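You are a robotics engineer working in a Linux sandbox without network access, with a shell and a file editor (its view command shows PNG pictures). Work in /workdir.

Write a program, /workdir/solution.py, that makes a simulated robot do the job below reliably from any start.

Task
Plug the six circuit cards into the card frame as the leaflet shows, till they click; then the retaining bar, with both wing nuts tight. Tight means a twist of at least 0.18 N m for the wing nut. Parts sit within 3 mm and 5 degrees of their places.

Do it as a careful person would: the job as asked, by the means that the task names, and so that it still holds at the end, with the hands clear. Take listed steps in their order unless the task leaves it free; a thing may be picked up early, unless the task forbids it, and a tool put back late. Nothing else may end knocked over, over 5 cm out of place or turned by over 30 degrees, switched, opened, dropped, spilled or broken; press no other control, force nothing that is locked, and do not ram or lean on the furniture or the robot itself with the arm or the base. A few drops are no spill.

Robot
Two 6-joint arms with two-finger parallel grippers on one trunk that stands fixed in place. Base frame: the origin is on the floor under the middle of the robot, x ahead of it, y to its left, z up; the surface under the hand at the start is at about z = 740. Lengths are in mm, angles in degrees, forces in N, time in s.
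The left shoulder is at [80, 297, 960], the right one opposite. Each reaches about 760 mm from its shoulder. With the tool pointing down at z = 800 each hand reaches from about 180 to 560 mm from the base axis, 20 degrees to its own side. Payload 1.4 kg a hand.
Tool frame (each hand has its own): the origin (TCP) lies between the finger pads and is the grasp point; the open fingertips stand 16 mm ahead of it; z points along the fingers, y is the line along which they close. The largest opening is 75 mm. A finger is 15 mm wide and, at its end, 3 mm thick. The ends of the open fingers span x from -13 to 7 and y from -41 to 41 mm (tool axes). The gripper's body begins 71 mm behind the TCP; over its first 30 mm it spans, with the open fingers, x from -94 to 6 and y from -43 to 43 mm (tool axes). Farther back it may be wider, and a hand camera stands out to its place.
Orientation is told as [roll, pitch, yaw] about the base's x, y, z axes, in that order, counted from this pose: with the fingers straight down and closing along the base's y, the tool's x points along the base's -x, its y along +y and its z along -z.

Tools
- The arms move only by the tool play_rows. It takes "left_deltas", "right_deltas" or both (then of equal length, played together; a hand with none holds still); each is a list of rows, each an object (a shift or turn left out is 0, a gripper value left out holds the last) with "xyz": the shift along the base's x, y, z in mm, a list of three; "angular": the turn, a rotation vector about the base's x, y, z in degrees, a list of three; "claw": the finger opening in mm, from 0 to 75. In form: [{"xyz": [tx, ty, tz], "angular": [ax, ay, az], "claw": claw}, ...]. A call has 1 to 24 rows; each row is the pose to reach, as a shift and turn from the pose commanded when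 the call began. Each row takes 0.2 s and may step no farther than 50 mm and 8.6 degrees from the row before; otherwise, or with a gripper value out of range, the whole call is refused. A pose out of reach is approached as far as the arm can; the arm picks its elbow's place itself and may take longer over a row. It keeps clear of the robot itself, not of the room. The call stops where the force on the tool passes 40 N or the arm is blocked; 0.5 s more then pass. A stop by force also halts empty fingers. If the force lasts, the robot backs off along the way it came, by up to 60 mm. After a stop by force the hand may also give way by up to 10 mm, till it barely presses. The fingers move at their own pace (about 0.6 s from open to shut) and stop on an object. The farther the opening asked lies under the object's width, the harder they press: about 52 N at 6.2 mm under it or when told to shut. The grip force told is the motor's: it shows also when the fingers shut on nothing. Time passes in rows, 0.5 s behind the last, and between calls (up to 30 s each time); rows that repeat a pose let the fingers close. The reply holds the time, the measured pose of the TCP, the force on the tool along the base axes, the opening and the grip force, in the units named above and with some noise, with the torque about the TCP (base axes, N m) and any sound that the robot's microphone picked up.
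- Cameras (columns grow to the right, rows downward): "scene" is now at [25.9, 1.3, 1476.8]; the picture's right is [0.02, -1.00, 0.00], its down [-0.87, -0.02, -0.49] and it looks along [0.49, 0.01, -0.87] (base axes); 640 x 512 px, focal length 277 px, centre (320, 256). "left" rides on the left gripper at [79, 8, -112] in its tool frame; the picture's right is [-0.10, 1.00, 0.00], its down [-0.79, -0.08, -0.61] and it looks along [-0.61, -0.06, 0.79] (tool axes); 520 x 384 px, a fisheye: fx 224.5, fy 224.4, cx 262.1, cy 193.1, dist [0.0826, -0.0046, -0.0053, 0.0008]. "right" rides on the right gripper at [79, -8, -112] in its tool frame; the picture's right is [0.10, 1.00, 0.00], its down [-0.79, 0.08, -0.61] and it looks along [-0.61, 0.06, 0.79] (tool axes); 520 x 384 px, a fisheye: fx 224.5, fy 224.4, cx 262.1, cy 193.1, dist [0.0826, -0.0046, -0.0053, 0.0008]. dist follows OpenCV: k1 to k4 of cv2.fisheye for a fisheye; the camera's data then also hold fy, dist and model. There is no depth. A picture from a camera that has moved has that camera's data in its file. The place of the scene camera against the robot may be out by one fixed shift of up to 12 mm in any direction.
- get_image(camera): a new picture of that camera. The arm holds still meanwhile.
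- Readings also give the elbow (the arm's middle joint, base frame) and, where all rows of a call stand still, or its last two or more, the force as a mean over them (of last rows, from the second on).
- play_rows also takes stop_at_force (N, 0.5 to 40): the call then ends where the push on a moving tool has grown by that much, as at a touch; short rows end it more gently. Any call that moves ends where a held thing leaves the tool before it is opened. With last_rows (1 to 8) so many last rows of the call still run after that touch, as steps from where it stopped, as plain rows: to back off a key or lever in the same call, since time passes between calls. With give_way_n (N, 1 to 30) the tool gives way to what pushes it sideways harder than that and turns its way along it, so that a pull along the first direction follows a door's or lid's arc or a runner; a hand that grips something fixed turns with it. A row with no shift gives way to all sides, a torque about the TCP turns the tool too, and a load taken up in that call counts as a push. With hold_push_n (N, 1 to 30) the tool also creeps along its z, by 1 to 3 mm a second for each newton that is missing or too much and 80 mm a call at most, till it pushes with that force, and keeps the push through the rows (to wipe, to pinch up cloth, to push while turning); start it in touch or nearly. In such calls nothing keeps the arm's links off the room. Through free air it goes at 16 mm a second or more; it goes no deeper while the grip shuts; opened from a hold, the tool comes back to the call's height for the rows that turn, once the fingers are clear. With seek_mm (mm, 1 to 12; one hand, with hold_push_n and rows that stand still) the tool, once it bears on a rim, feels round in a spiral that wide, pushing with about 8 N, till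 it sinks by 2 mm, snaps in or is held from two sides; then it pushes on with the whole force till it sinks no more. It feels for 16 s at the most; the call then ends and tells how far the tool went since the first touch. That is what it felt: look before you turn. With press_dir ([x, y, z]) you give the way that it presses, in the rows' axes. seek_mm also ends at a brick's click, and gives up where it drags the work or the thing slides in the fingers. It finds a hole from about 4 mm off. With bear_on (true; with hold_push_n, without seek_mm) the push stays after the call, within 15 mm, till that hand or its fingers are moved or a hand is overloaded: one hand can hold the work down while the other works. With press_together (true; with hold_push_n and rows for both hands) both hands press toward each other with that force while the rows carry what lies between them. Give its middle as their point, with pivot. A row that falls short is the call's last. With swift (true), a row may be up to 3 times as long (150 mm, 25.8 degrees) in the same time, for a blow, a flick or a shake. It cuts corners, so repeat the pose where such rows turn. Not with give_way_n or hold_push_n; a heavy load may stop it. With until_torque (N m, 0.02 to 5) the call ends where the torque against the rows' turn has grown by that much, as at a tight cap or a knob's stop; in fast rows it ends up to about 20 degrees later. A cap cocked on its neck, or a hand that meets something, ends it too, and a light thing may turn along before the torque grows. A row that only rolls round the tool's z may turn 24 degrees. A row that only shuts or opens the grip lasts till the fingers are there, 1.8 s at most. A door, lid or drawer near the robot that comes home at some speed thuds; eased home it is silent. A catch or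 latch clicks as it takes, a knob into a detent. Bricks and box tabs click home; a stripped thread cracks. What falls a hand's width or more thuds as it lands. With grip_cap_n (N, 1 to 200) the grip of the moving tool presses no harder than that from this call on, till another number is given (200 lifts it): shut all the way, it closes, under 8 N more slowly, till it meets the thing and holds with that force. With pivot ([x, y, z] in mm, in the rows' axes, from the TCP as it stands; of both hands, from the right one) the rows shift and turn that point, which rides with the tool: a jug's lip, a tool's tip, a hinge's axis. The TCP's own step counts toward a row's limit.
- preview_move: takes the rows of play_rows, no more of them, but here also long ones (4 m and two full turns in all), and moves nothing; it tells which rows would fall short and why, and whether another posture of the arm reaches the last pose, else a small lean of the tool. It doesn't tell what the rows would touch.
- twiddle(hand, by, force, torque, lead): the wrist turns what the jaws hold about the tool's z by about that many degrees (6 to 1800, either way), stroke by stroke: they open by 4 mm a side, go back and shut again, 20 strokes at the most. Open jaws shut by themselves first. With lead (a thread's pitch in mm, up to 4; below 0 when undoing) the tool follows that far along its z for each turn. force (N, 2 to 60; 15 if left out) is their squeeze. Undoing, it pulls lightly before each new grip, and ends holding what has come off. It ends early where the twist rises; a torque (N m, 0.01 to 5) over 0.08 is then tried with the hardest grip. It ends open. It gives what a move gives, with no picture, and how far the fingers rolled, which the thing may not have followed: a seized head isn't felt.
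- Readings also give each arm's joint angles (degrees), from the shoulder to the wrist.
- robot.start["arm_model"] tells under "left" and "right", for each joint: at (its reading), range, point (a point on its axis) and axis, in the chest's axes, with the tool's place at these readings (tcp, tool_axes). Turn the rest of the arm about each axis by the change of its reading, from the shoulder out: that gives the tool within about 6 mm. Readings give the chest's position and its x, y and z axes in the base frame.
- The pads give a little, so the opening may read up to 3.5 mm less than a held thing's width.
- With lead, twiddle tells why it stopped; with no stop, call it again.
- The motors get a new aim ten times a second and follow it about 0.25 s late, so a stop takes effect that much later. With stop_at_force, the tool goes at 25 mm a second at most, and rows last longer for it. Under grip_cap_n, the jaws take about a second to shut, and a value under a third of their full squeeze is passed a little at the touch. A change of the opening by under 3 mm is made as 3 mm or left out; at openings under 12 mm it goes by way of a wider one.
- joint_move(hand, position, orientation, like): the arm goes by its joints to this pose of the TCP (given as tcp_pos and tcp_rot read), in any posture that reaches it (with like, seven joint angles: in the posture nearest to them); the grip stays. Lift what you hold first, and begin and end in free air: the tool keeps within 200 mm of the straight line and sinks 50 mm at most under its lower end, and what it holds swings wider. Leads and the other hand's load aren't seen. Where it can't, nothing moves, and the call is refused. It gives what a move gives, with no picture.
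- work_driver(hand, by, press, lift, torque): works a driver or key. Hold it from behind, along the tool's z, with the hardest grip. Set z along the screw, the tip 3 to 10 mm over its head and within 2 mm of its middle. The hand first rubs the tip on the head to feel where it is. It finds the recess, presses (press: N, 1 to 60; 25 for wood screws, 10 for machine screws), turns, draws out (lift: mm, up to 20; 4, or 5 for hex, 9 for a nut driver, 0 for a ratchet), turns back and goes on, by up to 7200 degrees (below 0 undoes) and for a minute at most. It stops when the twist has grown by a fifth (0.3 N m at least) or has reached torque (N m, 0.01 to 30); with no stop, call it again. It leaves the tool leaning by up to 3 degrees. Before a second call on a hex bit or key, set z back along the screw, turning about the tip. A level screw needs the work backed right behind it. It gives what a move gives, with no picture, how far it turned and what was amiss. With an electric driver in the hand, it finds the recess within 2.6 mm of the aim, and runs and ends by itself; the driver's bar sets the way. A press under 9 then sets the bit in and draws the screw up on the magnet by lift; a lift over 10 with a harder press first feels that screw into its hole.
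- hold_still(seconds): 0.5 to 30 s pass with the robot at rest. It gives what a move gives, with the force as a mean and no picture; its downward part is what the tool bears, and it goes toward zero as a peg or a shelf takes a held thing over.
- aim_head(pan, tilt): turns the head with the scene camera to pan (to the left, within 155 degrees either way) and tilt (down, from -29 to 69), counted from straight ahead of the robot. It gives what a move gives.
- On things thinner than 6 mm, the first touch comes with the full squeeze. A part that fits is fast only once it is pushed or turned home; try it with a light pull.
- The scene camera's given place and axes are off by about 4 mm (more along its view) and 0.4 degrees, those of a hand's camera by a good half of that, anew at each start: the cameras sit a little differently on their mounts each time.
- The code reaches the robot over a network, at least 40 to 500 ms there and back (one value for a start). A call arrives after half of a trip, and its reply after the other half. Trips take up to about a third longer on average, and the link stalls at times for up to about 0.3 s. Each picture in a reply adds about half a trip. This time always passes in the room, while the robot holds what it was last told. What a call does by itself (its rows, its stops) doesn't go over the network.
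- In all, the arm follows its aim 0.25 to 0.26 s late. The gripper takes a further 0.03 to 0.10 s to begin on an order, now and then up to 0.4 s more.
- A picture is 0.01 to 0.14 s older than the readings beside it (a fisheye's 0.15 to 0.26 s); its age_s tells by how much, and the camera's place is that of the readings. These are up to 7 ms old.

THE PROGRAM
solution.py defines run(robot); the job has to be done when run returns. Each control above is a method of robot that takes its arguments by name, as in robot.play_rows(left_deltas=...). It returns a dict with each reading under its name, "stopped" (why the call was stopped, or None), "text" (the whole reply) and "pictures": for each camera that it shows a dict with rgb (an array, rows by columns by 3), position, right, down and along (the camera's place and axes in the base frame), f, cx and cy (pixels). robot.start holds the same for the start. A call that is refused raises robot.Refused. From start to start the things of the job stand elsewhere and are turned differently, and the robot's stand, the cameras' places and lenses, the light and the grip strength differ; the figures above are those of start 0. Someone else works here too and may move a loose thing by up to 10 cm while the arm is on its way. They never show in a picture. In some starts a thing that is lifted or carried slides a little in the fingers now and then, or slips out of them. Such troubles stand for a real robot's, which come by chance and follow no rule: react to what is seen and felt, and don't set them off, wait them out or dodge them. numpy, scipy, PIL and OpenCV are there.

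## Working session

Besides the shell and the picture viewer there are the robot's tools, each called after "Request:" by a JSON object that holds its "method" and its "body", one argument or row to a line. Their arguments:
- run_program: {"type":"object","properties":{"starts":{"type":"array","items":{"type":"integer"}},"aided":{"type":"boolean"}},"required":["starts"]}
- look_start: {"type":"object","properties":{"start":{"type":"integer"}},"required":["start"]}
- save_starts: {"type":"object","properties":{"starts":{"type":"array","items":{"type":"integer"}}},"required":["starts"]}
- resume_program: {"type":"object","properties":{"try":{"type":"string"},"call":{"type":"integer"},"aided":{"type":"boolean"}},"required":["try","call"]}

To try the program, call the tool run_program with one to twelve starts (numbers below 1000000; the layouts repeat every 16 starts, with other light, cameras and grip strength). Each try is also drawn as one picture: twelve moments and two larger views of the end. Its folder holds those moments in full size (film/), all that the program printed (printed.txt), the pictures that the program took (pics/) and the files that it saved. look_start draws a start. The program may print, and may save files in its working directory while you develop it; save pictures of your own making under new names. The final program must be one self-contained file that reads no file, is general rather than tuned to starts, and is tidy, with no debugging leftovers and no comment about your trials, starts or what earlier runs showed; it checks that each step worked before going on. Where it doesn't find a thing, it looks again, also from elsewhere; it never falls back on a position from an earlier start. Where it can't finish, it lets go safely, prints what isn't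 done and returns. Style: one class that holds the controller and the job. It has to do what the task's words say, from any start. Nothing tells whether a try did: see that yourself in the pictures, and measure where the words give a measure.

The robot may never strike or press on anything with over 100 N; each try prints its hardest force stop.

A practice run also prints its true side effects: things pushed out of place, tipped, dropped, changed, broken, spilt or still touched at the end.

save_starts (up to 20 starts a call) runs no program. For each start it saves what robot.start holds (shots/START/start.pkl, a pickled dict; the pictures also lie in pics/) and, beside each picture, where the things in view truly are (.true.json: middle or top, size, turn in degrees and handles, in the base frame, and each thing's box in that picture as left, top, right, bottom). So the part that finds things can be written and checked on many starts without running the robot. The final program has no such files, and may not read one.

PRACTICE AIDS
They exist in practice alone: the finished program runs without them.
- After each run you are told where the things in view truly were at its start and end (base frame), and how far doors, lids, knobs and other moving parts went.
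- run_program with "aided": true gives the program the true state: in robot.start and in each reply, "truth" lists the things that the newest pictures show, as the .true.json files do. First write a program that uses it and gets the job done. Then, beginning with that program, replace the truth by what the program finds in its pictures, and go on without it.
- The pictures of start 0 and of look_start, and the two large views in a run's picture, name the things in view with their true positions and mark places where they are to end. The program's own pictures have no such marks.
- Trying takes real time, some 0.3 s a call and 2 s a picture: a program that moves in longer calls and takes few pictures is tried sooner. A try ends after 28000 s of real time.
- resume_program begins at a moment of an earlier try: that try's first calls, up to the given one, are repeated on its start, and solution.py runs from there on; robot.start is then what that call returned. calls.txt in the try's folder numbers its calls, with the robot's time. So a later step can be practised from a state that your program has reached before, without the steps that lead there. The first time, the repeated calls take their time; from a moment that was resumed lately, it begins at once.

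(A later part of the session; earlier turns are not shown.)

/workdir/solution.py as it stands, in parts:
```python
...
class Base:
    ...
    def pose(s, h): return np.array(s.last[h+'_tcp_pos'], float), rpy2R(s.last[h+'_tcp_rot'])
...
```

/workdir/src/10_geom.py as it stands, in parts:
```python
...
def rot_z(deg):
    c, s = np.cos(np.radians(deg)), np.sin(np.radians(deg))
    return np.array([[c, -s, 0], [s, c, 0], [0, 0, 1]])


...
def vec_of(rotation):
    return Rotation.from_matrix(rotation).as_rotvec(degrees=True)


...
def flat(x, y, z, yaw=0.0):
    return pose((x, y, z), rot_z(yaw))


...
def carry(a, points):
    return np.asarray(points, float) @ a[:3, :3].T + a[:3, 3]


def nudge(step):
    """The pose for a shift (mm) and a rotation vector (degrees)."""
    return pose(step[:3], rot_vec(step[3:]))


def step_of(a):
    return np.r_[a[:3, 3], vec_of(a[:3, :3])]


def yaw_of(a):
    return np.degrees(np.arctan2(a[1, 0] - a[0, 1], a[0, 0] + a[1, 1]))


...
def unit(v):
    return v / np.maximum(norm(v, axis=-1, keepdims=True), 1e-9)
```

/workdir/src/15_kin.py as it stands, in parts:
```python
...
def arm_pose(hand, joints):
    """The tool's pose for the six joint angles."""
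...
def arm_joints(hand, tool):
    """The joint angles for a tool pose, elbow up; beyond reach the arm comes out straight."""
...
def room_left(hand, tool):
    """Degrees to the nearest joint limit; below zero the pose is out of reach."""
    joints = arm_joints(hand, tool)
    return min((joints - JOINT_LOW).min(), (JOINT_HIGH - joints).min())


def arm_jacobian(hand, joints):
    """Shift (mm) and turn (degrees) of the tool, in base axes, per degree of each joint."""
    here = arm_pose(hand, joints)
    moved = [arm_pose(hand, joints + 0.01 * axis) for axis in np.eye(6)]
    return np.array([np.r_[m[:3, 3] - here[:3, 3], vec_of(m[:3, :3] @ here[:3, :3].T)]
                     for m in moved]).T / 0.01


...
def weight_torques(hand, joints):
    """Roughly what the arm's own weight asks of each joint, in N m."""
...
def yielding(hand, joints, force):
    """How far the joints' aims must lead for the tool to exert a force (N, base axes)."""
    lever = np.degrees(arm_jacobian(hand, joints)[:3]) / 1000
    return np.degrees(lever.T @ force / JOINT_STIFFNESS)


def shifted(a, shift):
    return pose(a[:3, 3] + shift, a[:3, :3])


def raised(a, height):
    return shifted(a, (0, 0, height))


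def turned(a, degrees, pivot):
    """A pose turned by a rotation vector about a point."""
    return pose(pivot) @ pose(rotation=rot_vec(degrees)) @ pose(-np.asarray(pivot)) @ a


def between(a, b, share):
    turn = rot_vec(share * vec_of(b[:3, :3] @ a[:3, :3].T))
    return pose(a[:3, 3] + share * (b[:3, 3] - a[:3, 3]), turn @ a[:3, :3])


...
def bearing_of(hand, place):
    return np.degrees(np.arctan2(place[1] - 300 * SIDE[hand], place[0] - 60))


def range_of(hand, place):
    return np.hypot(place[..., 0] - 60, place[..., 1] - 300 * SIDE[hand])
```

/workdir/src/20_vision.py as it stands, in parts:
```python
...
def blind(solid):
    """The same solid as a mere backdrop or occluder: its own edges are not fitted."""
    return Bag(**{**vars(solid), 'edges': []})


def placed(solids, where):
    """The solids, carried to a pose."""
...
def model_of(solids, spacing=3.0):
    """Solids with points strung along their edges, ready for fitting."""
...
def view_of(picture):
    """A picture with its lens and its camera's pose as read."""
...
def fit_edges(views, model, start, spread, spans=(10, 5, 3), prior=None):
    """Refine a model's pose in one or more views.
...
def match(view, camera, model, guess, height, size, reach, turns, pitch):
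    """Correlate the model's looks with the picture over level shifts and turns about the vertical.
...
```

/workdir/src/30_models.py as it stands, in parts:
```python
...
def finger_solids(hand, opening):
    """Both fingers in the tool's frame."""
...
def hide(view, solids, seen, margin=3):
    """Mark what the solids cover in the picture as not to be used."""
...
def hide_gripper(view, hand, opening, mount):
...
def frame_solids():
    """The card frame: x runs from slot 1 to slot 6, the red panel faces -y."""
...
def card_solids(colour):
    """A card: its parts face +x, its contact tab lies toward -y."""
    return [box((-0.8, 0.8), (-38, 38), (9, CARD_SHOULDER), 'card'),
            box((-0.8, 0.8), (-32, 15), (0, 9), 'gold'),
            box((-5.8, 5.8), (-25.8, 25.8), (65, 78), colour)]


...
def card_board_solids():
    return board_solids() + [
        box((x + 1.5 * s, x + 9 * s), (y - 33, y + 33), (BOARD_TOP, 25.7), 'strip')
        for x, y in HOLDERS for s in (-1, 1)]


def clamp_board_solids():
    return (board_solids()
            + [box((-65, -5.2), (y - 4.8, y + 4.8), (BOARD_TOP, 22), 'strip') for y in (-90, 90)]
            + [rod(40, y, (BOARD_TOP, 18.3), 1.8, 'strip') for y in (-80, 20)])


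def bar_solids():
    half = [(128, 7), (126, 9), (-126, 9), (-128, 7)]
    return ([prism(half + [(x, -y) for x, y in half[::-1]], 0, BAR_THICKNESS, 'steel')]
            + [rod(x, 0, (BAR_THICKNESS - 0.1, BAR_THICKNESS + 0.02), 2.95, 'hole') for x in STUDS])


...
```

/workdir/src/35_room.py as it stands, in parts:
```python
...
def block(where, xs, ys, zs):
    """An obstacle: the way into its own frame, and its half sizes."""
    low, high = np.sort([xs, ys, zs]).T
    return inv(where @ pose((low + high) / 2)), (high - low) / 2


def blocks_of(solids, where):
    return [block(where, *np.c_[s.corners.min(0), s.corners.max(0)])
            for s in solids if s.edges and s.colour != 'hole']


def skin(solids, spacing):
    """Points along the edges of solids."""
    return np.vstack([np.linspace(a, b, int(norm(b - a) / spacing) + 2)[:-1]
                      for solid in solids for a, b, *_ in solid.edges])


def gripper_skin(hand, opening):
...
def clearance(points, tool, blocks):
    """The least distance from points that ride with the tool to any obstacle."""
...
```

```bash
cd /workdir; cat > src/50_core.py <<'E'
class CardFrameJob:
    """The controller of both arms, what it knows of the bench, and the job itself."""

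    def __init__(self, robot):
        self.robot = robot
        self.random = np.random.default_rng(0)
        self.state, self.doubt = np.zeros(57), np.eye(57) * 1e4
        self.arms = {hand: Bag(lead=np.zeros(6), trim=np.zeros(6), adrift=False) for hand in SIDE}
        self.note(robot.start)
        spread = np.r_[[1.5] * 6, 0.4 * JOINT_SAG + 0.01, JOINT_PLAY, [0.4] * 3, [0.25] * 3]
        for hand, arm in self.arms.items():
            self.state[STATE[hand][6:12]] = JOINT_SAG
            self.doubt[STATE[hand], STATE[hand]] = spread ** 2
            arm.command, arm.looked_at = arm.read, arm.joints
            arm.mount = self.camera_mount(hand, view_of(robot.start['pictures'][hand]))
            arm.goal = self.tool(hand)
        self.bodies = {'frame': frame_solids(), 'card board': card_board_solids(),
                       'clamp board': clamp_board_solids()}
        self.parts = {}
        self.walls = []

    # -------------------------------------------------------------- readings

    def call(self, name, **arguments):
        reply = getattr(self.robot, name)(**arguments)
        self.note(reply)
        return reply

    def note(self, reply):
        for hand, arm in self.arms.items():
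            if hand + '_tcp_pos' in reply:
                turn = Rotation.from_euler('xyz', reply[hand + '_tcp_rot'], degrees=True)
                arm.read = pose(reply[hand + '_tcp_pos'], turn.as_matrix() @ DOWN)
                arm.joints = arm_joints(hand, arm.read)
                arm.opening = reply[hand + '_gripper_width']

    def camera_mount(self, hand, view):
        """Where a hand's camera truly sits, told by the fingers in its picture."""
        arm = self.arms[hand]
        backdrop = blind(box((-400, 300), (-400, 400), (150, 151), 'mat'))
        fingers = model_of([backdrop] + finger_solids(hand, arm.opening), 1.5)
        view.free[245:] = 0
        given = inv(arm.read) @ view.pose
        found = fit_edges([(view, inv(given))], fingers, np.eye(4), [2.3] * 3 + [0.25] * 3)
        return inv(found.pose) @ given

    def play_kept(self, hand, joints):
        """How much of the play seen at the last look still holds at these joint angles."""
        return np.exp(-((joints - self.arms[hand].looked_at) / 12) ** 2)

    def bias(self, hand, joints):
        """True joint angles less those that the motors read."""
        offset, sag, play, _ = self.state[STATE[hand]].reshape(4, 6)
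        return (offset + sag * weight_torques(hand, joints) + play * self.play_kept(hand, joints)
                - JOINT_BACKLASH * self.arms[hand].lead)

    def tool(self, hand):
        """The best guess at where the tool truly is."""
        joints = self.arms[hand].joints
        return arm_pose(hand, joints + self.bias(hand, joints))

    def mount(self, hand):
        return nudge(self.state[STATE[hand][18:]]) @ self.arms[hand].mount

    def where(self, name):
        """The pose of a hand, a large thing or a part, in the base frame."""
        if name in SIDE:
            return self.tool(name)
        if name in LANDMARKS:
            x, y, yaw = self.state[STATE[name]]
            return flat(x, y, TABLE, yaw)
        if name == 'table':
            return pose((0, 0, TABLE))
        return self.where(self.parts[name].on) @ self.parts[name].pose

    def attach(self, name, support, where=None):
        """From now on the part rides with `support`."""
        where = self.where(name) if where is None else where
        self.parts[name].on, self.parts[name].pose = support, inv(self.where(support)) @ where

    def riders(self, support):
        return {name: part for name, part in self.parts.items() if part.on == support}

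    def load_of(self, support, but=None):
        """The solids of the parts that ride with `support`, in its frame."""
        return [solid for name, part in self.riders(support).items() if name != but
                for solid in placed(part.solids, part.pose)]

    # -------------------------------------------------------------- seeing

    def unsettle(self, name, mm, degrees):
        """Allow that a large thing has moved by about this much."""
        self.doubt[STATE[name], STATE[name]] += np.square([mm, mm, degrees])

    def relocate(self, name, where):
        index = STATE[name]
        self.state[index] = *where[:2, 3], yaw_of(where)
        self.doubt[index, :] = self.doubt[:, index] = 0
        self.unsettle(name, 8, 3)

    def model(self, name):
        """A large thing with what it bears; shiny loose parts serve as occluders only."""
        solids = list(self.bodies[name])
        for part in self.riders(name).values():
            solids += [s if part.kind == 'card' else blind(s) for s in placed(part.solids, part.pose)]
        return model_of(solids)

    def look(self, hand):
        """Take a picture with a hand's camera and learn from the large things in it."""
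        arm = self.arms[hand]
        view = view_of(self.call('get_image', camera=hand)['pictures'][hand])
        view.hand, view.sighted = hand, set()
        hide_gripper(view, hand, arm.opening, self.mount(hand))
        view.beyond = Bag(**{**vars(view), 'free': view.free.copy()})
        hide(view.beyond, self.load_of(hand), inv(self.mount(hand)), 4)

        play, kept = STATE[hand][12:18], self.play_kept(hand, arm.joints)
        self.state[play] *= kept
        self.doubt[play, :] *= kept[:, None]
        self.doubt[:, play] *= kept
        self.doubt[play, play] += JOINT_PLAY ** 2 * (1.5 - kept ** 2)
        arm.looked_at = arm.joints
        for name in sorted(LANDMARKS, key=lambda n: norm(self.where(n)[:2, 3] - arm.read[:2, 3])):
            self.unsettle(name, 0.2, 0.05)
            self.sight(view, name)
        return view

    def camera(self, view):
        return self.tool(view.hand) @ self.mount(view.hand)

    def expected(self, view, name):
        """How a large thing should appear, and how that changes with the filter's state."""
        hand, joints = view.hand, self.arms[view.hand].joints
        where, tool = self.where(name), self.tool(hand)

        def into_thing(origin, axes):
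            to_thing = where[:3, :3].T
            lever = np.radians(np.cross(axes.T, where[:3, 3] - origin)).T
            return np.block([[to_thing @ axes, to_thing @ lever], [np.zeros((3, 3)), to_thing @ axes]])

        by_joint = -into_thing(tool[:3, 3], np.eye(3)) @ arm_jacobian(hand, joints)
        jacobian = np.zeros((6, len(self.state)))
        jacobian[:, STATE[hand]] = np.hstack([by_joint, by_joint * weight_torques(hand, joints),
                                              by_joint, -into_thing(tool[:3, 3], tool[:3, :3])])
        jacobian[:, STATE[name]] = into_thing(where[:3, 3], np.eye(3))[:, [0, 1, 5]]
        return inv(self.camera(view)) @ where, jacobian

    def sight(self, view, name):
        """Fit a large thing near where it is expected and correct the filter by it."""
        seen, jacobian = self.expected(view, name)
        if norm(seen[:3, 3]) > 520:
            return False
        model = self.model(name)
        spread = jacobian @ self.doubt @ jacobian.T
        loose = 4 * spread + np.diag([1.0] * 3 + [0.1] * 3)
        if np.trace(spread[:3, :3]) > 40:
            seen_at = self.scan(view, name, model, 30, (-4, -2, 0, 2, 4))
            found = fit_edges([(view.beyond, np.eye(4))], model, seen_at, loose, prior=seen)
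        else:
            found = fit_edges([(view.beyond, np.eye(4))], model, seen, loose, (8, 4, 3))
        miss = step_of(inv(seen) @ found.pose)
        noise = 5 * found.spread + np.diag([0.01] * 3 + [0.001] * 3)
        self.trace('sight', name, found, miss, miss @ np.linalg.solve(spread + noise, miss))
        if found.count < 120 or found.quality < 0.55:
            return False
        if miss @ np.linalg.solve(spread + noise, miss) > 40:
            self.unsettle(name, 4, 1.5)
            spread = jacobian @ self.doubt @ jacobian.T
            if miss @ np.linalg.solve(spread + noise, miss) > 90:
                return False
        gain = self.doubt @ jacobian.T @ np.linalg.inv(spread + noise)
        self.state += gain @ miss
        self.doubt -= gain @ jacobian @ self.doubt
        self.doubt = (self.doubt + self.doubt.T) / 2
        view.sighted.add(name)
        return True

    def scan(self, view, name, model, reach, turns):
        """The best match for a large thing within `reach` of its place, in the camera's frame."""
        camera = self.camera(view)
        best = match(view.beyond, camera, model, self.where(name), 25, 160, reach, turns, 3.0)[0]
        return inv(camera) @ best[1]

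    def trace(self, *things):
        pass

    def refit(self, view, name, spread, spans=(8, 4, 3), start=None):
        """Fit a part in a picture; the pose found is in the frame of what bears it."""
        part = self.parts[name]
        start = part.pose if start is None else start
        around = self.bodies.get(part.on, []) + self.load_of(part.on, but=name)
        model = model_of(part.solids + [blind(s) for s in placed(around, inv(start))], part.spacing)
        to_camera = inv(self.camera(view)) @ self.where(part.on)
        found = fit_edges([(view if part.on in SIDE else view.beyond, to_camera)], model, start,
                          spread, spans)
        self.trace('refit', name, found, step_of(inv(part.pose) @ found.pose))
        return found

E
cat > src/55_move.py <<'E'
    # -------------------------------------------------------------- moving

    def play(self, hand, aims, **options):
        """Send joint aims as rows; returns the last reply."""
        arm = self.arms[hand]
        poses = [arm.command]
        for joints in aims:
            start, goal = poses[-1], arm_pose(hand, np.clip(joints, JOINT_LOW - 1, JOINT_HIGH + 1))
            count = int(max(np.divide(gap(start, goal), (48, 8.2)))) + 1
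            poses += [between(start, goal, (k + 1) / count) for k in range(count)]
        heard = ''
        for first in range(1, len(poses), 24):
            batch, origin = poses[first:first + 24], arm.command
            rows = [{'xyz': (p[:3, 3] - origin[:3, 3]).tolist(),
                     'angular': vec_of(p[:3, :3] @ origin[:3, :3].T).tolist()} for p in batch]
            reply = self.call('play_rows', **{hand + '_deltas': rows}, **options)
            heard += reply['text']
            arm.command = batch[-1]
            if reply['stopped'] or 'short by' in reply['text']:
                self.trace('cut', reply['stopped'], reply['text'])
                arm.command, arm.goal, arm.adrift = arm.read, self.tool(hand), True
                break
        return Bag(stopped=reply['stopped'], clicked='click' in heard, text=heard)

    def follow(self, hand, path, forces=None, **options):
        """Take the tool through true joint angles, leading each joint by its friction."""
        arm = self.arms[hand]
        last, aims = arm_joints(hand, arm.goal), []
        for k, joints in enumerate(path):
            arm.lead = np.clip(arm.lead + (joints - last) / 0.25, -1, 1)
            arm.target = joints - self.bias(hand, joints - self.state[STATE[hand][:6]])
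            extra = 0 if forces is None else yielding(hand, joints, forces[k])
            aims.append(arm.target + JOINT_FRICTION * arm.lead + arm.trim + extra)
            last = joints
        arm.goal = arm_pose(hand, last)
        return self.play(hand, aims + aims[-1:], **options)

    def line(self, hand, start, goal, step):
        """Joint angles along a straight line, slowing toward its end."""
        count = int(1.3 * max(np.divide(gap(start, goal), (step, min(step, 6))))) + 2
        shares = np.sin(np.pi / 2 * np.arange(1, count + 1) / count)
        return [arm_joints(hand, between(start, goal, share)) for share in shares]

    def glide(self, hand, goal, step=6.0, **options):
        return self.follow(hand, self.line(hand, self.arms[hand].goal, goal, step), **options)

    def press(self, hand, force, start=(0, 0, 0), rows=4):
        """Stay in place and let the push go from `start` to `force`."""
        joints = arm_joints(hand, self.arms[hand].goal)
        return self.follow(hand, [joints] * rows, np.linspace(start, force, rows + 1)[1:])

    def retrim(self, hand):
        """After a move through free air: allow next time for what the joints fell short."""
        arm = self.arms[hand]
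        if not arm.adrift:
            arm.trim = np.clip(arm.trim + arm.target - arm.joints, -3, 3)

    def grip(self, hand, opening, **options):
        self.call('play_rows', **{hand + '_deltas': [{'claw': float(opening)}]}, **options)
        return self.arms[hand].opening

    def obstacles(self, but=()):
        frame = self.where('frame')
        blocks = [block(pose(), (-500, 1500), (-1500, 1500), (0, TABLE)),
                  block(frame, (-128, 128), (-62, 61), (0, 31)),
                  block(frame, (-95, 95), (-34, 34), (0, SOCKET_TOP))] + self.walls
        blocks += [block(frame, (-95, 95), (34 * s, 43 * s), (0, GUIDE_TOP)) for s in (-1, 1)]
        for x in STUDS:
            blocks += [block(frame, (x - 6, x + 6), (-6, 6), (0, POST_TOP)),
                       block(frame, (x - 3, x + 3), (-3, 3), (0, STUD_TOP))]
        for name in LANDMARKS[1:]:
            blocks += blocks_of(self.bodies[name], self.where(name))
        for name, part in self.parts.items():
            if part.on not in SIDE and name not in but:
                blocks += blocks_of(part.solids, self.where(name))
        return blocks

    def outline(self, hand):
        """Points on the gripper and on what it holds."""
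        load = self.load_of(hand)
        points = gripper_skin(hand, self.arms[hand].opening)
        return np.vstack([points, skin(load, 6)]) if load else points

    def route(self, hand, start, goal):
        """Joint angles from one pose to another that keep as clear of everything as may be."""
        points, blocks = self.outline(hand), self.obstacles()
        ends = [(end, clearance(points, end, blocks) - 1) for end in (start, goal)]

        def stopover(end, rise, drift):
            for share in np.linspace(1, 0, 11):
                trial = shifted(end, (*drift, share * rise))
                if room_left(hand, trial) > 2:
                    return trial
            return end

        def rate(stops, enough):
            path, worst = [], 0.0
            for a, b in zip(stops, stops[1:]):
                joints, far = arm_joints(hand, a), arm_joints(hand, b)
                while norm(far - joints) > 1e-6 and worst > enough:
                    here = arm_pose(hand, joints)
                    room = clearance(points, here, blocks)
                    wanted = min([22] + [free + 0.3 * gap(here, end)[0] for end, free in ends])
                    worst = min(worst, room - wanted)
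                    speed = gap(here, arm_pose(hand, joints + 0.01 * unit(far - joints)))
                    step = np.clip(0.8 * room, 7, 36)
                    stride = 0.01 / max(np.divide(speed, (step, min(0.4 * step, 7.5))))
                    joints = joints + min(stride, 9, norm(far - joints)) * unit(far - joints)
                    path.append(joints)
            return worst, path

        best = rate([start, goal], -np.inf)
        for attempt in range(60):
            if best[0] > -0.5:
                break
            drifts = self.random.normal(0, 2.0 * max(attempt - 3, 0), (2, 2))
            rises = [30 * (attempt + 1)] * 2 if attempt < 4 else self.random.uniform(15, 170, 2)
            stops = [stopover(*choice) for choice in zip((start, goal), rises, drifts)]
            best = max(best, rate([start, *stops, goal], best[0]), key=lambda way: way[0])
        self.trace('route', best[0], attempt, len(best[1]))
        return best[1]

    def travel(self, hand, goal):
        """Go round all obstacles to a pose in free air."""
        arm = self.arms[hand]
        if room_left(hand, goal) < -1:
            raise RuntimeError('a place that the job needs is out of reach')
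        for _ in range(3):
            if arm.adrift:
                self.anchor(hand)
            arm.goal, arm.trim = self.tool(hand), 0.5 * arm.trim
            path = [arm_joints(hand, arm.goal)] + self.route(hand, arm.goal, goal)
            ease = [path[-1] + share * (path[max(len(path) - 2, 0)] - path[-1]) for share in (0.4, 0.1, 0)]
            self.follow(hand, path[1:-1] + ease)
            if not arm.adrift:
                return self.retrim(hand)
        raise RuntimeError(f'the {hand} arm is held up on its way')

    def anchor(self, hand):
        """After a stop the robot's aim is unknown: give it a known one."""
        arm = self.arms[hand]
        here = raised(arm.read, 3)
        angles = Rotation.from_matrix(here[:3, :3] @ DOWN).as_euler('xyz', degrees=True)
        try:
            self.call('joint_move', hand=hand, position=here[:3, 3].tolist(),
                      orientation=angles.tolist(), like=np.insert(arm.joints, 2, 0).tolist())
            arm.command = here
        except self.robot.Refused:
            pass
        arm.adrift, arm.trim = False, np.zeros(6)

    def park(self, hand):
        self.travel(hand, aim((200, 480 * SIDE[hand], 1000), 40 * SIDE[hand]))

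    def run_in(self, hand, goal, work, height):
        """A pose above the goal from which every joint has some way to go."""
        joints, pivot = arm_joints(hand, goal), carry(goal, work)
        axes = rot_z(bearing_of(hand, pivot))
        starts = [raised(turned(goal, axes @ turn, pivot), height)
                  for turn in product((-3, 3), (-4, -2, 0, 2, 4), (-3, 3))]
        return max(starts, key=lambda start: min(
            room_left(hand, start), (np.abs(arm_joints(hand, start) - joints) / JOINT_FRICTION).min()))

    def home_in(self, hand, wanted, look, work, within, height=12.0, tries=6):
        """Repeat one and the same approach till the camera shows the tool where it is wanted.

        `work` holds the points (tool frame) that matter, `within` the level and the upright
        miss that they may have. Returns whether they got there.
        """
        offset = None
        for _ in range(tries):
            goal = wanted()
            if offset is None:
                offset = inv(goal) @ self.run_in(hand, goal, np.mean(work, 0), height)
            start = goal @ offset
            self.follow(hand, self.line(hand, self.arms[hand].goal, start, 10)
                        + self.line(hand, start, goal, 4))
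            self.retrim(hand)
            if not look():
                return False
            miss = carry(self.tool(hand), work) - carry(wanted(), work)
            self.trace('miss', miss, self.arms[hand].target - self.arms[hand].joints)
            if norm(miss[:, :2], axis=1).max() < within[0] and np.abs(miss[:, 2]).max() < within[1]:
                return True
        return False

E
cat > src/60_survey.py <<'E'
    # -------------------------------------------------------------- finding things

    def overview(self, names=LANDMARKS):
        """Find large things with the head camera, the arms being out of its way."""
        full = [s for x, y in HOLDERS for s in placed(card_solids('unknown'), flat(x, y, BOARD_TOP))]
        loads = {'frame': [], 'card board': full,
                 'clamp board': placed(bar_solids(), flat(-35, 0, 22, 90))}
        sides = {'frame': 0, 'card board': 230, 'clamp board': -250}
        missing = set(names)
        for pan, tilt in ((0, 60), (20, 55), (-20, 55), (0, 69)):
            self.call('aim_head', pan=pan, tilt=tilt)
            view = view_of(self.call('get_image', camera='scene')['pictures']['scene'])
            for name in sorted(missing):
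                model = self.model(name) if self.parts else model_of(self.bodies[name] + loads[name])
                height = 30 if name == 'frame' else BOARD_TOP
                rough = match(view, view.pose, model, flat(430, sides[name], TABLE), height,
                              190, 230, range(0, 360, 12), 5)[0][1]
                score, where = max((match(view, view.pose, model, rough @ flat(0, 0, 0, flip), height,
                                          190, 25, range(-9, 10, 3), 3.5)[0] for flip in (0, 180)),
                                   key=lambda result: result[0])
                self.trace('overview', name, score, where[:2, 3], yaw_of(where))
                if score > 0.4:
                    self.relocate(name, where)
                    missing.remove(name)
            if not missing:
                return
        raise RuntimeError('not found: ' + ', '.join(sorted(missing)))

    def vantage(self, hand, spot, yaw, height):
        """A reachable pose at about this height from which the camera has a spot in view."""
        points, blocks = self.outline(hand), self.obstacles()
        heading = rot_z(yaw)[:, 0]
        inward = -rot_z(bearing_of(hand, spot))[:, 0]
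        for back, lean in sorted(product(range(0, 300, 20), (0, 10, 20, 30)),
                                 key=lambda choice: choice[0] + 3 * choice[1]):
            place = np.r_[spot[:2], height] + back * inward + (30 - 2.0 * lean) * heading
            view = aim(place, yaw, lean)
            if room_left(hand, view) > 6 and clearance(points, view, blocks) > 18:
                return view
        raise RuntimeError('no place to look from')

    def survey(self):
        """Find the frame and the boards, then look closely with the hands."""
        for hand, arm in self.arms.items():
            path = np.linspace(arm_joints(hand, arm.goal),
                               arm_joints(hand, aim((200, 480 * SIDE[hand], 1000), 40 * SIDE[hand])), 14)
            self.follow(hand, path[1:])
        self.overview()
        boards = np.array([self.where(name)[:3, 3] for name in LANDMARKS[1:]])
        back = boards[:, 0].mean() + 235
        self.walls = [block(pose(), (back, back + 200), (-900, 900), (0, TABLE + 270)),
                      block(pose(), (0, 900), (boards[1, 1] - 500, boards[1, 1] - 200), (0, TABLE + 110)),
                      block(pose(), (-150, 70), (-110, 110), (0, 1500))]

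E
cat > dev/dbg.py <<'E'
import pickle, time
np.set_printoptions(precision=2, suppress=True, linewidth=220)
class Dev(CardFrameJob):
    def __init__(self, robot):
        self.log = open('trace.txt', 'w'); self.n = 0; self.pic = 0; self.now = robot.start['time']; self.snaps = []
        super().__init__(robot)
    def call(self, name, **k):
        self.n += 1
        r = super().call(name, **k); self.now = r.get('time', self.now); self.reply = r
        if name == 'get_image': self.pic = self.n; self.trace('PIC', k['camera'])
        for line in r['text'].split('\n'):
            if not line.startswith(('left_', 'right_', 'time', 'chest', 'head', 'picture')) and 'joints allow' not in line and line.strip(): self.trace('TEXT', line[:300])
        return r
    def look(self, hand):
        v = super().look(hand); self.snap(hand); return v
    def snap(self, hand):
        import copy
        self.snaps.append(dict(n=self.pic, hand=hand, state=self.state.copy(), doubt=self.doubt.copy(), walls=self.walls,
            arms={h: copy.deepcopy(vars(a)) for h, a in self.arms.items()}, parts={k: copy.deepcopy({a: b for a, b in vars(p).items() if a != 'solids'}) for k, p in self.parts.items()}))
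    def trace(self, *things):
        out = []
        for t in things:
            if isinstance(t, Bag) and hasattr(t, 'quality'): out.append('q%.2f n%d' % (t.quality, t.count))
            elif isinstance(t, float): out.append('%.2f' % t)
            elif isinstance(t, np.ndarray): out.append(' '.join(str(t).split()))
            else: out.append(str(t))
        print('%d %.0fs' % (self.n, self.now), *out, file=self.log, flush=True)
    def dump(self):
        pickle.dump(self.snaps, open('snaps.pkl', 'wb'))
def run(robot):
    job = Dev(robot)
    try:
        main(job)
    except Exception:
        import traceback; traceback.print_exc(); print(traceback.format_exc(), file=job.log, flush=True)
    finally:
        job.dump()
E
cat > dev/mk.sh <<'E'
#!/bin/bash
cd /workdir; cat src/[0-8]*.py dev/dbg.py dev/$1.py > solution.py; python3 -c "import ast;ast.parse(open('solution.py').read())"
E
chmod +x dev/mk.sh
cat > dev/x1.py <<'E'
def main(j):
    j.survey()
    F=j.where('frame')
    for hand in ('right','left'):
        b=bearing_of(hand,F[:3,3])
        for dy in (0,50,-50):
            j.travel(hand,j.vantage(hand,F[:3,3],b+dy,930)); v=j.look(hand)
            if 'frame' not in v.sighted or dy==0 and hand=='right':
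                m=j.model('frame'); s=j.scan(v,'frame',m,30,(-4,0,4))
                fs=[fit_edges([(v,np.eye(4))],m,s@flat(0,0,0,f),[8]*3+[3]*3) for f in(0,180)]
                j.trace('flip',*fs)
            j.trace('state',j.state[STATE[hand]][:12],j.state[48:])
        if hand=='right': j.park(hand)
    hand='left'
    for k in range(5):
        F=j.where('frame'); p=F[:3,3]+(*j.random.normal(0,30,2),0); p[2]=900
        b=bearing_of(hand,p); g=None
        for lean in (0,10,20,30,40):
            g=aim(p,b+[0,40,-40,70,20][k],lean)
            if room_left(hand,g)>8: break
        rel=inv(F)@g; j.trace('target',range_of(hand,p),lean,arm_joints(hand,g))
        j.travel(hand,raised(g,15))
        j.home_in(hand,lambda:j.where('frame')@rel,lambda:j.look(hand),np.array([[0,0,10.]]),(0.01,0.01),tries=4)
        j.glide(hand,raised(j.arms[hand].goal,-6),3); j.look(hand); j.trace('down',j.tool(hand)[:3,3]-raised(j.where('frame')@rel,-6)[:3,3])
E
dev/mk.sh x1
```

```text
(no output)
```

Request:
{"method": "run_program", "body": {
  "starts": [0,6]
}}

```text
start 0: the program ran to its end; ended at 121 s after 72 calls; force stops 0; side effects: none; picture: runs/009_start0/film.png
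truly, at the start (base frame, mm): card frame middle [412.0, 32.0, 804.0], turned -55.0 degrees; retaining bar middle [398.0, -212.0, 765.0], turned -4.0 degrees; yellow circuit card middle [421.0, 290.0, 789.0], turned -88.0 degrees; blue circuit card middle [303.0, 237.0, 789.0], turned -88.0 degrees; red circuit card middle [423.0, 246.0, 789.0], turned 92.0 degrees; white circuit card middle [300.0, 337.0, 789.0], turned -88.0 degrees; green circuit card middle [420.0, 340.0, 789.0], turned -88.0 degrees; black circuit card middle [301.0, 287.0, 789.0], turned -88.0 degrees; wing nut middle [309.0, -161.0, 756.0], turned 174.0 degrees; wing nut middle [502.0, -302.0, 756.0], turned -125.0 degrees; slotted board middle [391.0, 292.0, 753.0], turned -88.0 degrees; clamp board middle [395.0, -247.0, 751.0], turned -94.0 degrees
truly, at the end (base frame, mm): card frame middle [412.0, 32.0, 804.0], turned -55.0 degrees; retaining bar middle [398.0, -212.0, 765.0], turned -4.0 degrees; yellow circuit card middle [421.0, 290.0, 789.0], turned -88.0 degrees; blue circuit card middle [303.0, 237.0, 789.0], turned -88.0 degrees; red circuit card middle [423.0, 246.0, 789.0], turned 92.0 degrees; black circuit card middle [301.0, 287.0, 789.0], turned -88.0 degrees; wing nut middle [309.0, -161.0, 756.0], turned 174.0 degrees; wing nut middle [502.0, -302.0, 756.0], turned -125.0 degrees; clamp board middle [395.0, -247.0, 751.0], turned -94.0 degrees; control unit leaflet middle [719.0, 25.0, 873.0], turned -88.0 degrees; slotted board middle [391.0, 292.0, 753.0], turned -88.0 degrees; putty tin middle [470.0, -475.0, 757.0], turned -100.0 degrees; record brush middle [565.0, -475.0, 759.0], turned -8.0 degrees

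start 6: the program ran to its end; ended at 128 s after 72 calls; force stops 0; side effects: none; picture: runs/009_start6/film.png
truly, at the start (base frame, mm): card frame middle [395.0, 10.0, 804.0], turned 162.0 degrees; retaining bar middle [367.0, -281.0, 765.0], turned 6.0 degrees; yellow circuit card middle [416.0, 236.0, 789.0], turned -92.0 degrees; blue circuit card middle [294.0, 190.0, 789.0], turned -92.0 degrees; red circuit card middle [414.0, 191.0, 789.0], turned 88.0 degrees; white circuit card middle [298.0, 290.0, 789.0], turned -92.0 degrees; green circuit card middle [418.0, 286.0, 789.0], turned -92.0 degrees; black circuit card middle [296.0, 240.0, 789.0], turned -92.0 degrees; wing nut middle [475.0, -330.0, 756.0], turned 104.0 degrees; wing nut middle [303.0, -244.0, 756.0], turned 85.0 degrees; clamp board middle [370.0, -316.0, 751.0], turned -84.0 degrees; slotted board middle [386.0, 239.0, 753.0], turned -92.0 degrees; control unit leaflet middle [676.0, -66.0, 873.0], turned -85.0 degrees
truly, at the end (base frame, mm): card frame middle [395.0, 10.0, 804.0], turned 162.0 degrees; retaining bar middle [367.0, -281.0, 765.0], turned 6.0 degrees; yellow circuit card middle [416.0, 236.0, 789.0], turned -92.0 degrees; blue circuit card middle [294.0, 190.0, 789.0], turned -92.0 degrees; red circuit card middle [414.0, 191.0, 789.0], turned 88.0 degrees; black circuit card middle [296.0, 240.0, 789.0], turned -92.0 degrees; wing nut middle [475.0, -330.0, 756.0], turned 104.0 degrees; wing nut middle [303.0, -244.0, 756.0], turned 85.0 degrees; slotted board middle [386.0, 239.0, 753.0], turned -92.0 degrees; control unit leaflet middle [676.0, -66.0, 873.0], turned -85.0 degrees; clamp board middle [370.0, -316.0, 751.0], turned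 -84.0 degrees; putty tin middle [470.0, -525.0, 757.0], turned -100.0 degrees
```

```bash
cd /workdir; cat runs/009_start0/printed.txt | tail -5; grep -v "PIC" runs/009_start0/trace.txt | cut -c1-170 | head -120
```

```text
4 8s TEXT taken
4 8s overview card board 0.54 [381.5 286.5] -87.00
4 8s overview clamp board 0.63 [ 390. -250.] -93.00
4 8s overview frame 0.81 [405. 26.5] -54.00
4 8s route 0.00 0 18
6 15s TEXT taken
6 15s sight frame q0.78 n2554 [ 3.73 -3.21 -10.51 -2.59 -0.28 -2.37] 3.39
6 15s sight card board q0.49 n960 [-8.49 13.37 -0.74 0.23 0.24 -1.95] 3.40
6 15s sight clamp board q0.78 n87 [-4.71 4.65 -0.38 -0.18 -0.08 -1.56] 0.83
6 15s flip q0.78 n2553 q0.76 n2495
6 15s state [ 0.42 -0.92 -0.41 -0.97 -0.02 -0.4 0. 0.08 0.16 0.5 0.1 0. ] [ 412.94 33.9 -55.53 381.5 286.5 -87. 390. -250. -93. ]
6 15s route 0.00 0 7
8 18s TEXT taken
8 18s sight frame q0.77 n2408 [-0.99 -0.16 0.32 -0.03 0.23 0.19] 0.96
8 18s sight clamp board q0.00 n17 [-19.99 -8.45 -0.08 0.03 0.02 -5.16] 7.36
8 18s sight card board q0.47 n915 [-9.28 14.78 -0.53 1.09 0.9 -2.75] 12.59
8 18s state [ 0.45 -0.89 -0.44 -1.05 0.06 -0.31 0. 0.08 0.15 0.5 0.1 -0. ] [ 413.23 34.12 -55.53 381.5 286.5 -87. 390. -250. -93. ]
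8 18s route 0.00 0 14
10 23s TEXT taken
10 23s sight frame q0.79 n2497 [ 0.67 1.74 -0.02 -0.04 -0.37 -0.19] 2.88
10 23s sight clamp board q0.71 n491 [-4.6 8.51 -0.85 0.21 0.23 -0.75] 2.05
10 23s sight card board q0.56 n805 [-6.76 12.05 -0.16 -0.08 0.21 -1.33] 2.70
10 23s state [ 0.56 -1.23 0.19 -1.36 -0.11 -0.96 0. 0.08 0.16 0.49 0.1 -0. ] [ 411.96 34.47 -54.82 388.79 294.26 -87.88 397.27 -245.68 -93.59]
10 23s route 0.00 0 18
11 28s route 0.00 0 17
13 33s TEXT taken
13 33s sight frame q0.81 n1862 [-9.81 6.41 -8.38 1.44 2.71 -2.81] 5.10
13 33s sight clamp board q0.75 n515 [ 1.34 0.2 -1.97 -0.13 0.19 0.05] 2.96
13 33s sight card board q0.77 n93 [-0.03 0.28 0.3 0.01 0.14 0.01] 0.13
13 33s state [-0.67 -1.03 -0.1 -0.91 -1.78 1.91 0. 0.08 0.16 0.5 0.1 -0. ] [ 414.95 31.6 -55.36 394.07 291.63 -88.42 397.66 -248.6 -94.08]
13 33s route 0.00 0 7
15 36s TEXT taken
15 36s sight frame q0.77 n2544 [-0.38 -0.54 0.24 -0.05 0.04 -0.17] 0.52
15 36s sight card board q0.53 n936 [-0.4 -0.24 1.29 -0.11 0.44 0.06] 3.36
15 36s sight clamp board q0.74 n368 [ 0.32 1.03 -1.97 -0.14 0.18 -0.08] 3.45
15 36s state [-0.64 -1.06 -0.02 -1.13 -1.74 1.96 0. 0.08 0.16 0.5 0.1 0. ] [ 415.42 30.96 -55.39 394.66 291.09 -88.43 398.06 -249.04 -94.09]
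15 36s route 0.00 0 14
17 41s TEXT taken
17 41s sight frame q0.81 n1973 [ 1.46 -0.6 -0.04 -0.25 -0.3 0.15] 1.21
17 41s sight clamp board q0.69 n431 [ 0.64 -1.2 -0.61 -0.23 0.12 -0.24] 2.29
17 41s sight card board q0.00 n0 [0. 0. 0. 0. 0. 0.] 0.00
17 41s state [-0.61 -1.12 0.08 -1.21 -1.62 2.14 0. 0.08 0.16 0.5 0.1 0. ] [ 415.4 30.77 -55.21 393.9 290.84 -88.3 398.4 -249.29 -93.95]
17 41s target 451.27 10 [37.26 43.21 62.39 64.39 90. -0. ]
17 41s route 0.00 0 7
20 46s TEXT taken
20 46s sight frame q0.80 n1903 [-0.04 -0.27 0.05 -0.01 0.12 0.1 ] 0.51
20 46s sight card board q0.75 n115 [-0.37 0.63 0.35 0.04 0.17 0.13] 0.82
20 46s sight clamp board q0.73 n451 [ 0.78 0.65 -1.14 -0.1 0.11 -0.12] 2.08
20 46s miss [[-0.58 0.82 -2.18]] [-0.09 -0.35 0.09 -0.17 -0.25 -0.14]
22 49s TEXT taken
22 49s sight frame q0.79 n1907 [ 0.04 -0.4 0.26 -0.03 0.01 0.02] 0.29
22 49s sight card board q0.75 n117 [-0.29 0.64 0.08 -0.04 0.13 0.1 ] 0.36
22 49s sight clamp board q0.73 n454 [ 0.78 0.12 -0.69 -0.15 0.01 -0.12] 0.75
22 49s miss [[-0.96 1.29 0.92]] [ 0.07 0.43 -0.5 0.07 0.14 0.01]
24 51s TEXT taken
24 51s sight frame q0.80 n1877 [ 0.08 0.12 -0.03 -0. -0.05 0. ] 0.05
24 51s sight card board q0.76 n109 [-0.16 0.64 0.17 0.02 0.14 0.05] 0.36
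24 51s sight clamp board q0.74 n454 [ 0.77 0.03 -0.53 -0.1 -0.08 -0.18] 0.63
24 51s miss [[ 0.59 -0.92 -0.51]] [-0.03 -0.34 0.46 -0.12 0.01 -0.07]
26 54s TEXT taken
26 54s sight frame q0.80 n1887 [-0.28 0.11 -0.04 0. 0.01 -0.06] 0.23
26 54s sight card board q0.76 n110 [-0.27 0.83 0.28 0.04 0.15 0.02] 0.62
26 54s sight clamp board q0.73 n454 [ 0.68 -0.25 -0.61 -0.05 -0.08 -0.13] 0.59
26 54s miss [[-0.36 -0.17 0.16]] [-0.11 0.21 -0.34 0.24 -0.15 0.15]
28 56s TEXT taken
28 56s sight frame q0.79 n1876 [-0.03 0.08 -0.07 -0.05 -0.04 0.08] 0.27
28 56s sight card board q0.74 n105 [-0.27 0.53 0.03 -0.02 0.12 0.12] 0.27
28 56s sight clamp board q0.74 n453 [ 0.64 0.17 -0.63 -0.14 -0.03 -0.13] 0.70
28 56s down [-0.13 -0.37 2.83]
28 56s target 459.54 10 [34.26 45.53 58.28 68.37 96.26 38.44]
28 56s route 0.00 0 6
31 61s TEXT taken
31 61s sight frame q0.78 n2312 [ 0.21 -0.11 0.15 -0.1 -0.07 -0.02] 0.25
31 61s sight card board q0.52 n667 [ 0.01 0.28 1.45 -0.28 0.6 0.15] 4.92
31 61s sight clamp board q0.74 n366 [ 0.27 0.47 -1.2 0.09 -0.02 -0.01] 1.31
31 61s miss [[ 0.19 0.26 -3.73]] [ 0.2 -0.48 -0.01 0.22 0.49 0.32]
33 64s TEXT taken
33 64s sight frame q0.78 n2329 [-0.12 -0.07 -0.13 -0.07 -0.09 -0. ] 0.44
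33 64s sight card board q0.53 n688 [-0.04 0.08 1.14 -0.23 0.61 0.2 ] 4.94
33 64s sight clamp board q0.73 n366 [ 0.47 0.8 -1.16 -0.04 0.03 -0.09] 1.23
33 64s miss [[-1.39 0.02 0.2 ]] [-0.08 0.03 -0.04 -0.26 -0.02 -0.27]
35 67s TEXT taken
35 67s sight frame q0.78 n2298 [ 0.31 0.32 0.24 -0.06 -0.2 -0.09] 1.31
35 67s sight card board q0.53 n673 [-0.04 0.34 0.9 -0.21 0.58 0.09] 4.12
35 67s sight clamp board q0.74 n367 [ 0.64 0.55 -1.02 0.02 -0.02 -0.06] 0.59
35 67s miss [[0.66 0.14 0.14]] [ 0.09 -0.01 0.12 0.06 0.01 0.06]
37 69s TEXT taken
37 69s sight frame q0.77 n2313 [-0.23 -0.3 -0.23 -0.11 -0.07 -0.04] 0.65
37 69s sight card board q0.52 n673 [-0.3 0.54 0.79 -0.19 0.62 0.1 ] 4.29
37 69s sight clamp board q0.73 n366 [ 0.55 0.61 -1.28 -0.01 0.07 -0.05] 1.44
37 69s miss [[ 0.05 -0.56 -0.44]] [-0.06 -0.44 0.61 -0.42 0.05 0.13]
39 71s TEXT taken
39 71s sight frame q0.78 n2284 [ 0.11 -0.06 0.1 -0.06 -0.11 0. ] 0.39
39 71s sight card board q0.50 n661 [ 0.23 -0. 1.37 -0.27 0.63 0.19] 5.04
39 71s sight clamp board q0.74 n364 [ 0.62 0.71 -1.2 -0.03 0.07 -0.11] 1.28
39 71s down [-0.73 0.35 1.26]
39 71s target 426.93 0 [ 40.83 45.81 58.8 75.39 90. -36.49]
39 71s route 0.00 0 12
42 78s TEXT taken
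42 78s sight frame q0.80 n1961 [-0.29 -0.48 -0.16 0.11 -0. 0.04] 0.74
42 78s sight card board q0.00 n0 [0. 0. 0. 0. 0. 0.] 0.00
42 78s sight clamp board q0.77 n151 [ 0.63 -0.74 0.29 0.07 -0.09 -0.13] 1.29
42 78s miss [[ 1.17 -0.24 0.5 ]] [ 0.03 0.12 -0.08 0.18 0.08 0.33]
44 80s TEXT taken
44 80s sight frame q0.79 n1943 [-0.01 0.48 -0.05 0.2 0.07 -0. ] 0.85
44 80s sight card board q0.00 n0 [0. 0. 0. 0. 0. 0.] 0.00
44 80s sight clamp board q0.75 n151 [ 0.52 -0.64 0.17 0.02 -0.1 -0.05] 0.60
44 80s miss [[-0.21 0.21 0.08]] [ 0.07 -0.06 0.11 -0.1 0.09 -0.19]
46 83s TEXT taken
46 83s sight frame q0.80 n1941 [ 0.23 0.38 -0.02 0.1 -0.02 0.06] 0.38
46 83s sight card board q0.00 n0 [0. 0. 0. 0. 0. 0.] 0.00
46 83s sight clamp board q0.78 n149 [ 0.37 -0.48 0.07 0.02 -0.09 -0.04] 0.26
46 83s miss [[-0.51 -0.2 -0.34]] [-0.18 0.26 -0.55 0.46 -0.29 0.16]
48 86s TEXT taken
48 86s sight frame q0.80 n1948 [ 0.05 -0.1 -0.07 0.05 0.04 0.02] 0.25
48 86s sight card board q0.00 n0 [0. 0. 0. 0. 0. 0.] 0.00
48 86s sight clamp board q0.76 n152 [ 0.4 -0.29 0.09 -0.01 -0.1 -0.01] 0.20
48 86s miss [[0.14 0.67 0.48]] [ 0.14 0.06 0.01 -0.04 0.18 -0.08]
50 88s TEXT taken
50 88s sight frame q0.80 n1880 [ 0.05 -0.15 -0.08 0.01 0.01 -0.04] 0.07
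```

```bash
cd /workdir; grep -hE "miss|down|target|flip|overview" runs/009_start6/trace.txt | cut -c1-140;  grep -hE "miss|down|target" runs/009_start0/trace.txt | tail -14 | cut -c1-140; ls runs/009_start0/pics | head -8; sed -n 1,8p runs/009_start0/calls.txt | cut -c1-150
```

```text
4 8s overview card board 0.48 [393.5 243.5] -93.00
4 8s overview clamp board 0.46 [ 348.5 -385. ] 93.00
4 8s overview frame 0.76 [401.5 16.5] 162.00
6 15s flip q0.77 n2235 q0.74 n2225
17 42s target 453.05 10 [40.32 43.73 61.5 64.77 90. -0. ]
20 48s miss [[-1.35 -0.52 -0.67]] [-0.18 -0.11 0.01 -0.08 -0.22 -0.37]
22 51s miss [[-0.21 -0.38 -0.61]] [ 0.04 -0.34 0.42 -0.29 0.3 0.17]
24 54s miss [[-0.37 -0.12 -0.43]] [-0.09 0.29 -0.61 0.53 -0.17 -0.12]
26 57s miss [[0.31 0.84 1.82]] [ 0.15 -0.06 0.52 -0.56 0.19 0.17]
28 59s down [ 0.43 0.26 -0.61]
28 59s target 460.27 10 [37.26 45.76 57.88 68.55 96.26 38.44]
31 64s miss [[-0.81 -0.06 -1.39]] [-0.07 -0.42 0.37 -0.4 -0.19 0.07]
33 67s miss [[-0.59 1.04 -1.79]] [ 0.07 -0.15 -0.12 -0.08 0.09 0. ]
35 70s miss [[ 0.23 -0.59 0.49]] [-0. 0.13 -0.07 0.15 0.13 0.04]
37 73s miss [[-0.85 -0.05 -0.92]] [-0.08 0.14 -0.46 0.31 -0.14 -0.26]
39 75s down [0.5 0.45 1.35]
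39 75s target 428.07 0 [ 44.01 46.16 58.18 75.66 90. -36.5 ]
42 82s miss [[0.37 1.09 0.89]] [ 0.19 0.38 -0.26 0.1 0.17 0.14]
44 85s miss [[-0.03 0.99 0.18]] [ 0.03 0.32 -0.49 0.26 -0.15 0.03]
46 88s miss [[ 0.24 -0.88 -0.71]] [ 0.02 -0.58 0.75 -0.43 0.21 -0.04]
48 90s miss [[0.12 0.42 0.58]] [ 0.04 0.01 0.15 -0.16 -0.05 -0.03]
50 92s down [-0.97 0.61 -1.65]
50 92s target 461.56 10 [32.73 45.92 57.47 72.88 99.29 68.03]
53 100s miss [[ 1.32 -0.52 4.2 ]] [0.03 0.31 0.19 0.02 0.12 0.27]
55 103s miss [[-1.17 -0.09 0.3 ]] [-0.12 0.37 -0.61 0.31 -0.2 -0.33]
57 106s miss [[0.43 0.01 1.11]] [-0. 0.03 0.28 -0.2 0.05 -0.14]
59 109s miss [[-0.34 0.24 -0.18]] [ 0.02 0.06 -0.17 0.07 -0.04 0.21]
61 111s down [-0.34 0.28 -2.02]
61 111s target 458.71 10 [44.97 45.39 58.6 66.57 93.31 19.13]
64 117s miss [[-3.59 4.68 -6.38]] [-0.03 -0.27 -0.74 -0.36 -0.2 -0.09]
66 120s miss [[-0.03 0.36 0.61]] [-0.01 -0.01 0.2 -0.28 -0.11 0.15]
68 123s miss [[-0.22 0.39 0.03]] [-0. 0.2 -0.32 0.22 -0.01 0.15]
70 126s miss [[ 0.36 -0.97 0.75]] [-0.01 -0.32 0.65 -0.34 0.05 -0.03]
72 128s down [-0.93 0.33 -1.68]
48 86s miss [[0.14 0.67 0.48]] [ 0.14 0.06 0.01 -0.04 0.18 -0.08]
50 88s down [-0.61 0.84 -3.39]
50 88s target 462.19 10 [29.72 46.12 57.12 73.03 99.29 68.03]
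53 95s miss [[ 0.35 -0.81 2.35]] [-0.03 0.62 -0.67 0.59 0.13 -0.15]
55 98s miss [[-0.32 0.65 -0.36]] [-0.04 0.19 -0.41 0.22 -0.15 -0.04]
57 100s miss [[-0.49 -0.5 -0.14]] [ 0.07 0.04 -0.12 0.06 0.27 0.17]
59 103s miss [[ 0.38 -0.27 -0.28]] [-0.22 -0.38 0.61 -0.39 -0.49 -0.33]
61 105s down [-1.59 0.07 -3.96]
61 105s target 454.17 10 [41.97 44.02 60.97 65.56 93.31 19.12]
64 110s miss [[-2.13 4.52 -4.09]] [ 0.17 0.23 -1.02 0.03 0.06 -0.17]
66 113s miss [[ 0.45 -0.61 0.46]] [-0.09 -0.43 0.83 -0.5 -0.17 0.23]
68 116s miss [[-0.42 0.35 -1.06]] [ 0.05 0.11 -0.42 0.31 0.17 0.04]
70 118s miss [[-1.34 -0.55 0.39]] [-0.09 0.13 -0.17 0.02 0.11 -0.11]
72 120s down [0.3 0.11 0.98]
000_left.json
000_left.png
000_right.json
000_right.png
000_scene.json
000_scene.png
005_scene.json
005_scene.png
1 3.5 s play_rows
2 7.0 s play_rows
3 8.1 s aim_head
4 8.2 s get_image
5 14.7 s play_rows
6 14.8 s get_image
7 18.4 s play_rows
8 18.5 s get_image
```

```bash
cd /workdir; cat > dev/x2.py <<'E'
def main(j):
    rec=[]; rng=np.random.default_rng(3)
    for hand, arm in j.arms.items():
        j.follow(hand, np.linspace(arm_joints(hand, arm.goal), arm_joints(hand, aim((200, 480 * SIDE[hand], 1000), 40 * SIDE[hand])), 14)[1:])
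    for hand in ('right','left'):
      arm=j.arms[hand]; s=SIDE[hand]; last=arm.joints
      for (r,z,lean) in ((420,905,15),(300,930,0)):
        q0=arm_joints(hand,aim((60+r*.8,s*(300-r*.6),z),-s*37,lean))
        j.play(hand,np.linspace(last,q0,12)[1:]); last=q0
        for k in range(20):
            q=q0+rng.normal(0,.7,6); sg=rng.choice([-1,1],6)
            for mode in range(5):
                st=q-2.2*sg
                pre=list(np.linspace(last,st,3)[1:])+[st]
                if mode==0: rows=[st+(q-st)*x for x in np.sin(np.pi/2*np.arange(1,7)/6)]+[q]
                if mode==1: rows=[st+(q-st)*x for x in np.arange(1,17)/16]+[q]
                if mode==2: rows=[q+sg*np.array([.8,1.3,1.4,1,1,1])*a for a in (1,-.9,.8,-.7,.6,-.5,.4,-.3,.2,0)]
                if mode==3: rows=[q+sg*np.array([1,1.8,2,1.3,1.3,1.3])*a*(-1)**i for i,a in enumerate(np.linspace(1,.15,19))]+[q]
                if mode==4: rows=[q+sg*np.array([.6,1.1,1.2,.9,.8,.8])*a*(-1)**(i//2) for i,a in enumerate(np.linspace(1,.25,20))]+[q]
                if (k%2 and mode in(1,3)) or (k%2==0 and mode in (2,4)): continue
                j.play(hand,pre+rows); last=q; rec.append((hand,r,mode,q,sg,arm.joints.copy()))
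      j.play(hand,np.linspace(last,arm_joints(hand, aim((200, 480 * s, 1000), 40 * s)),12)[1:])
    pickle.dump(rec,open('rec.pkl','wb'))
E
dev/mk.sh x2; python3 -c "
import cv2;im=cv2.imread('runs/009_start6/pics/005_scene.png');cv2.imwrite('tmp/m.png',cv2.resize(im[90:400,100:560],None,fx=2,fy=2,interpolation=cv2.INTER_CUBIC))"
```

```text
(no output)
```

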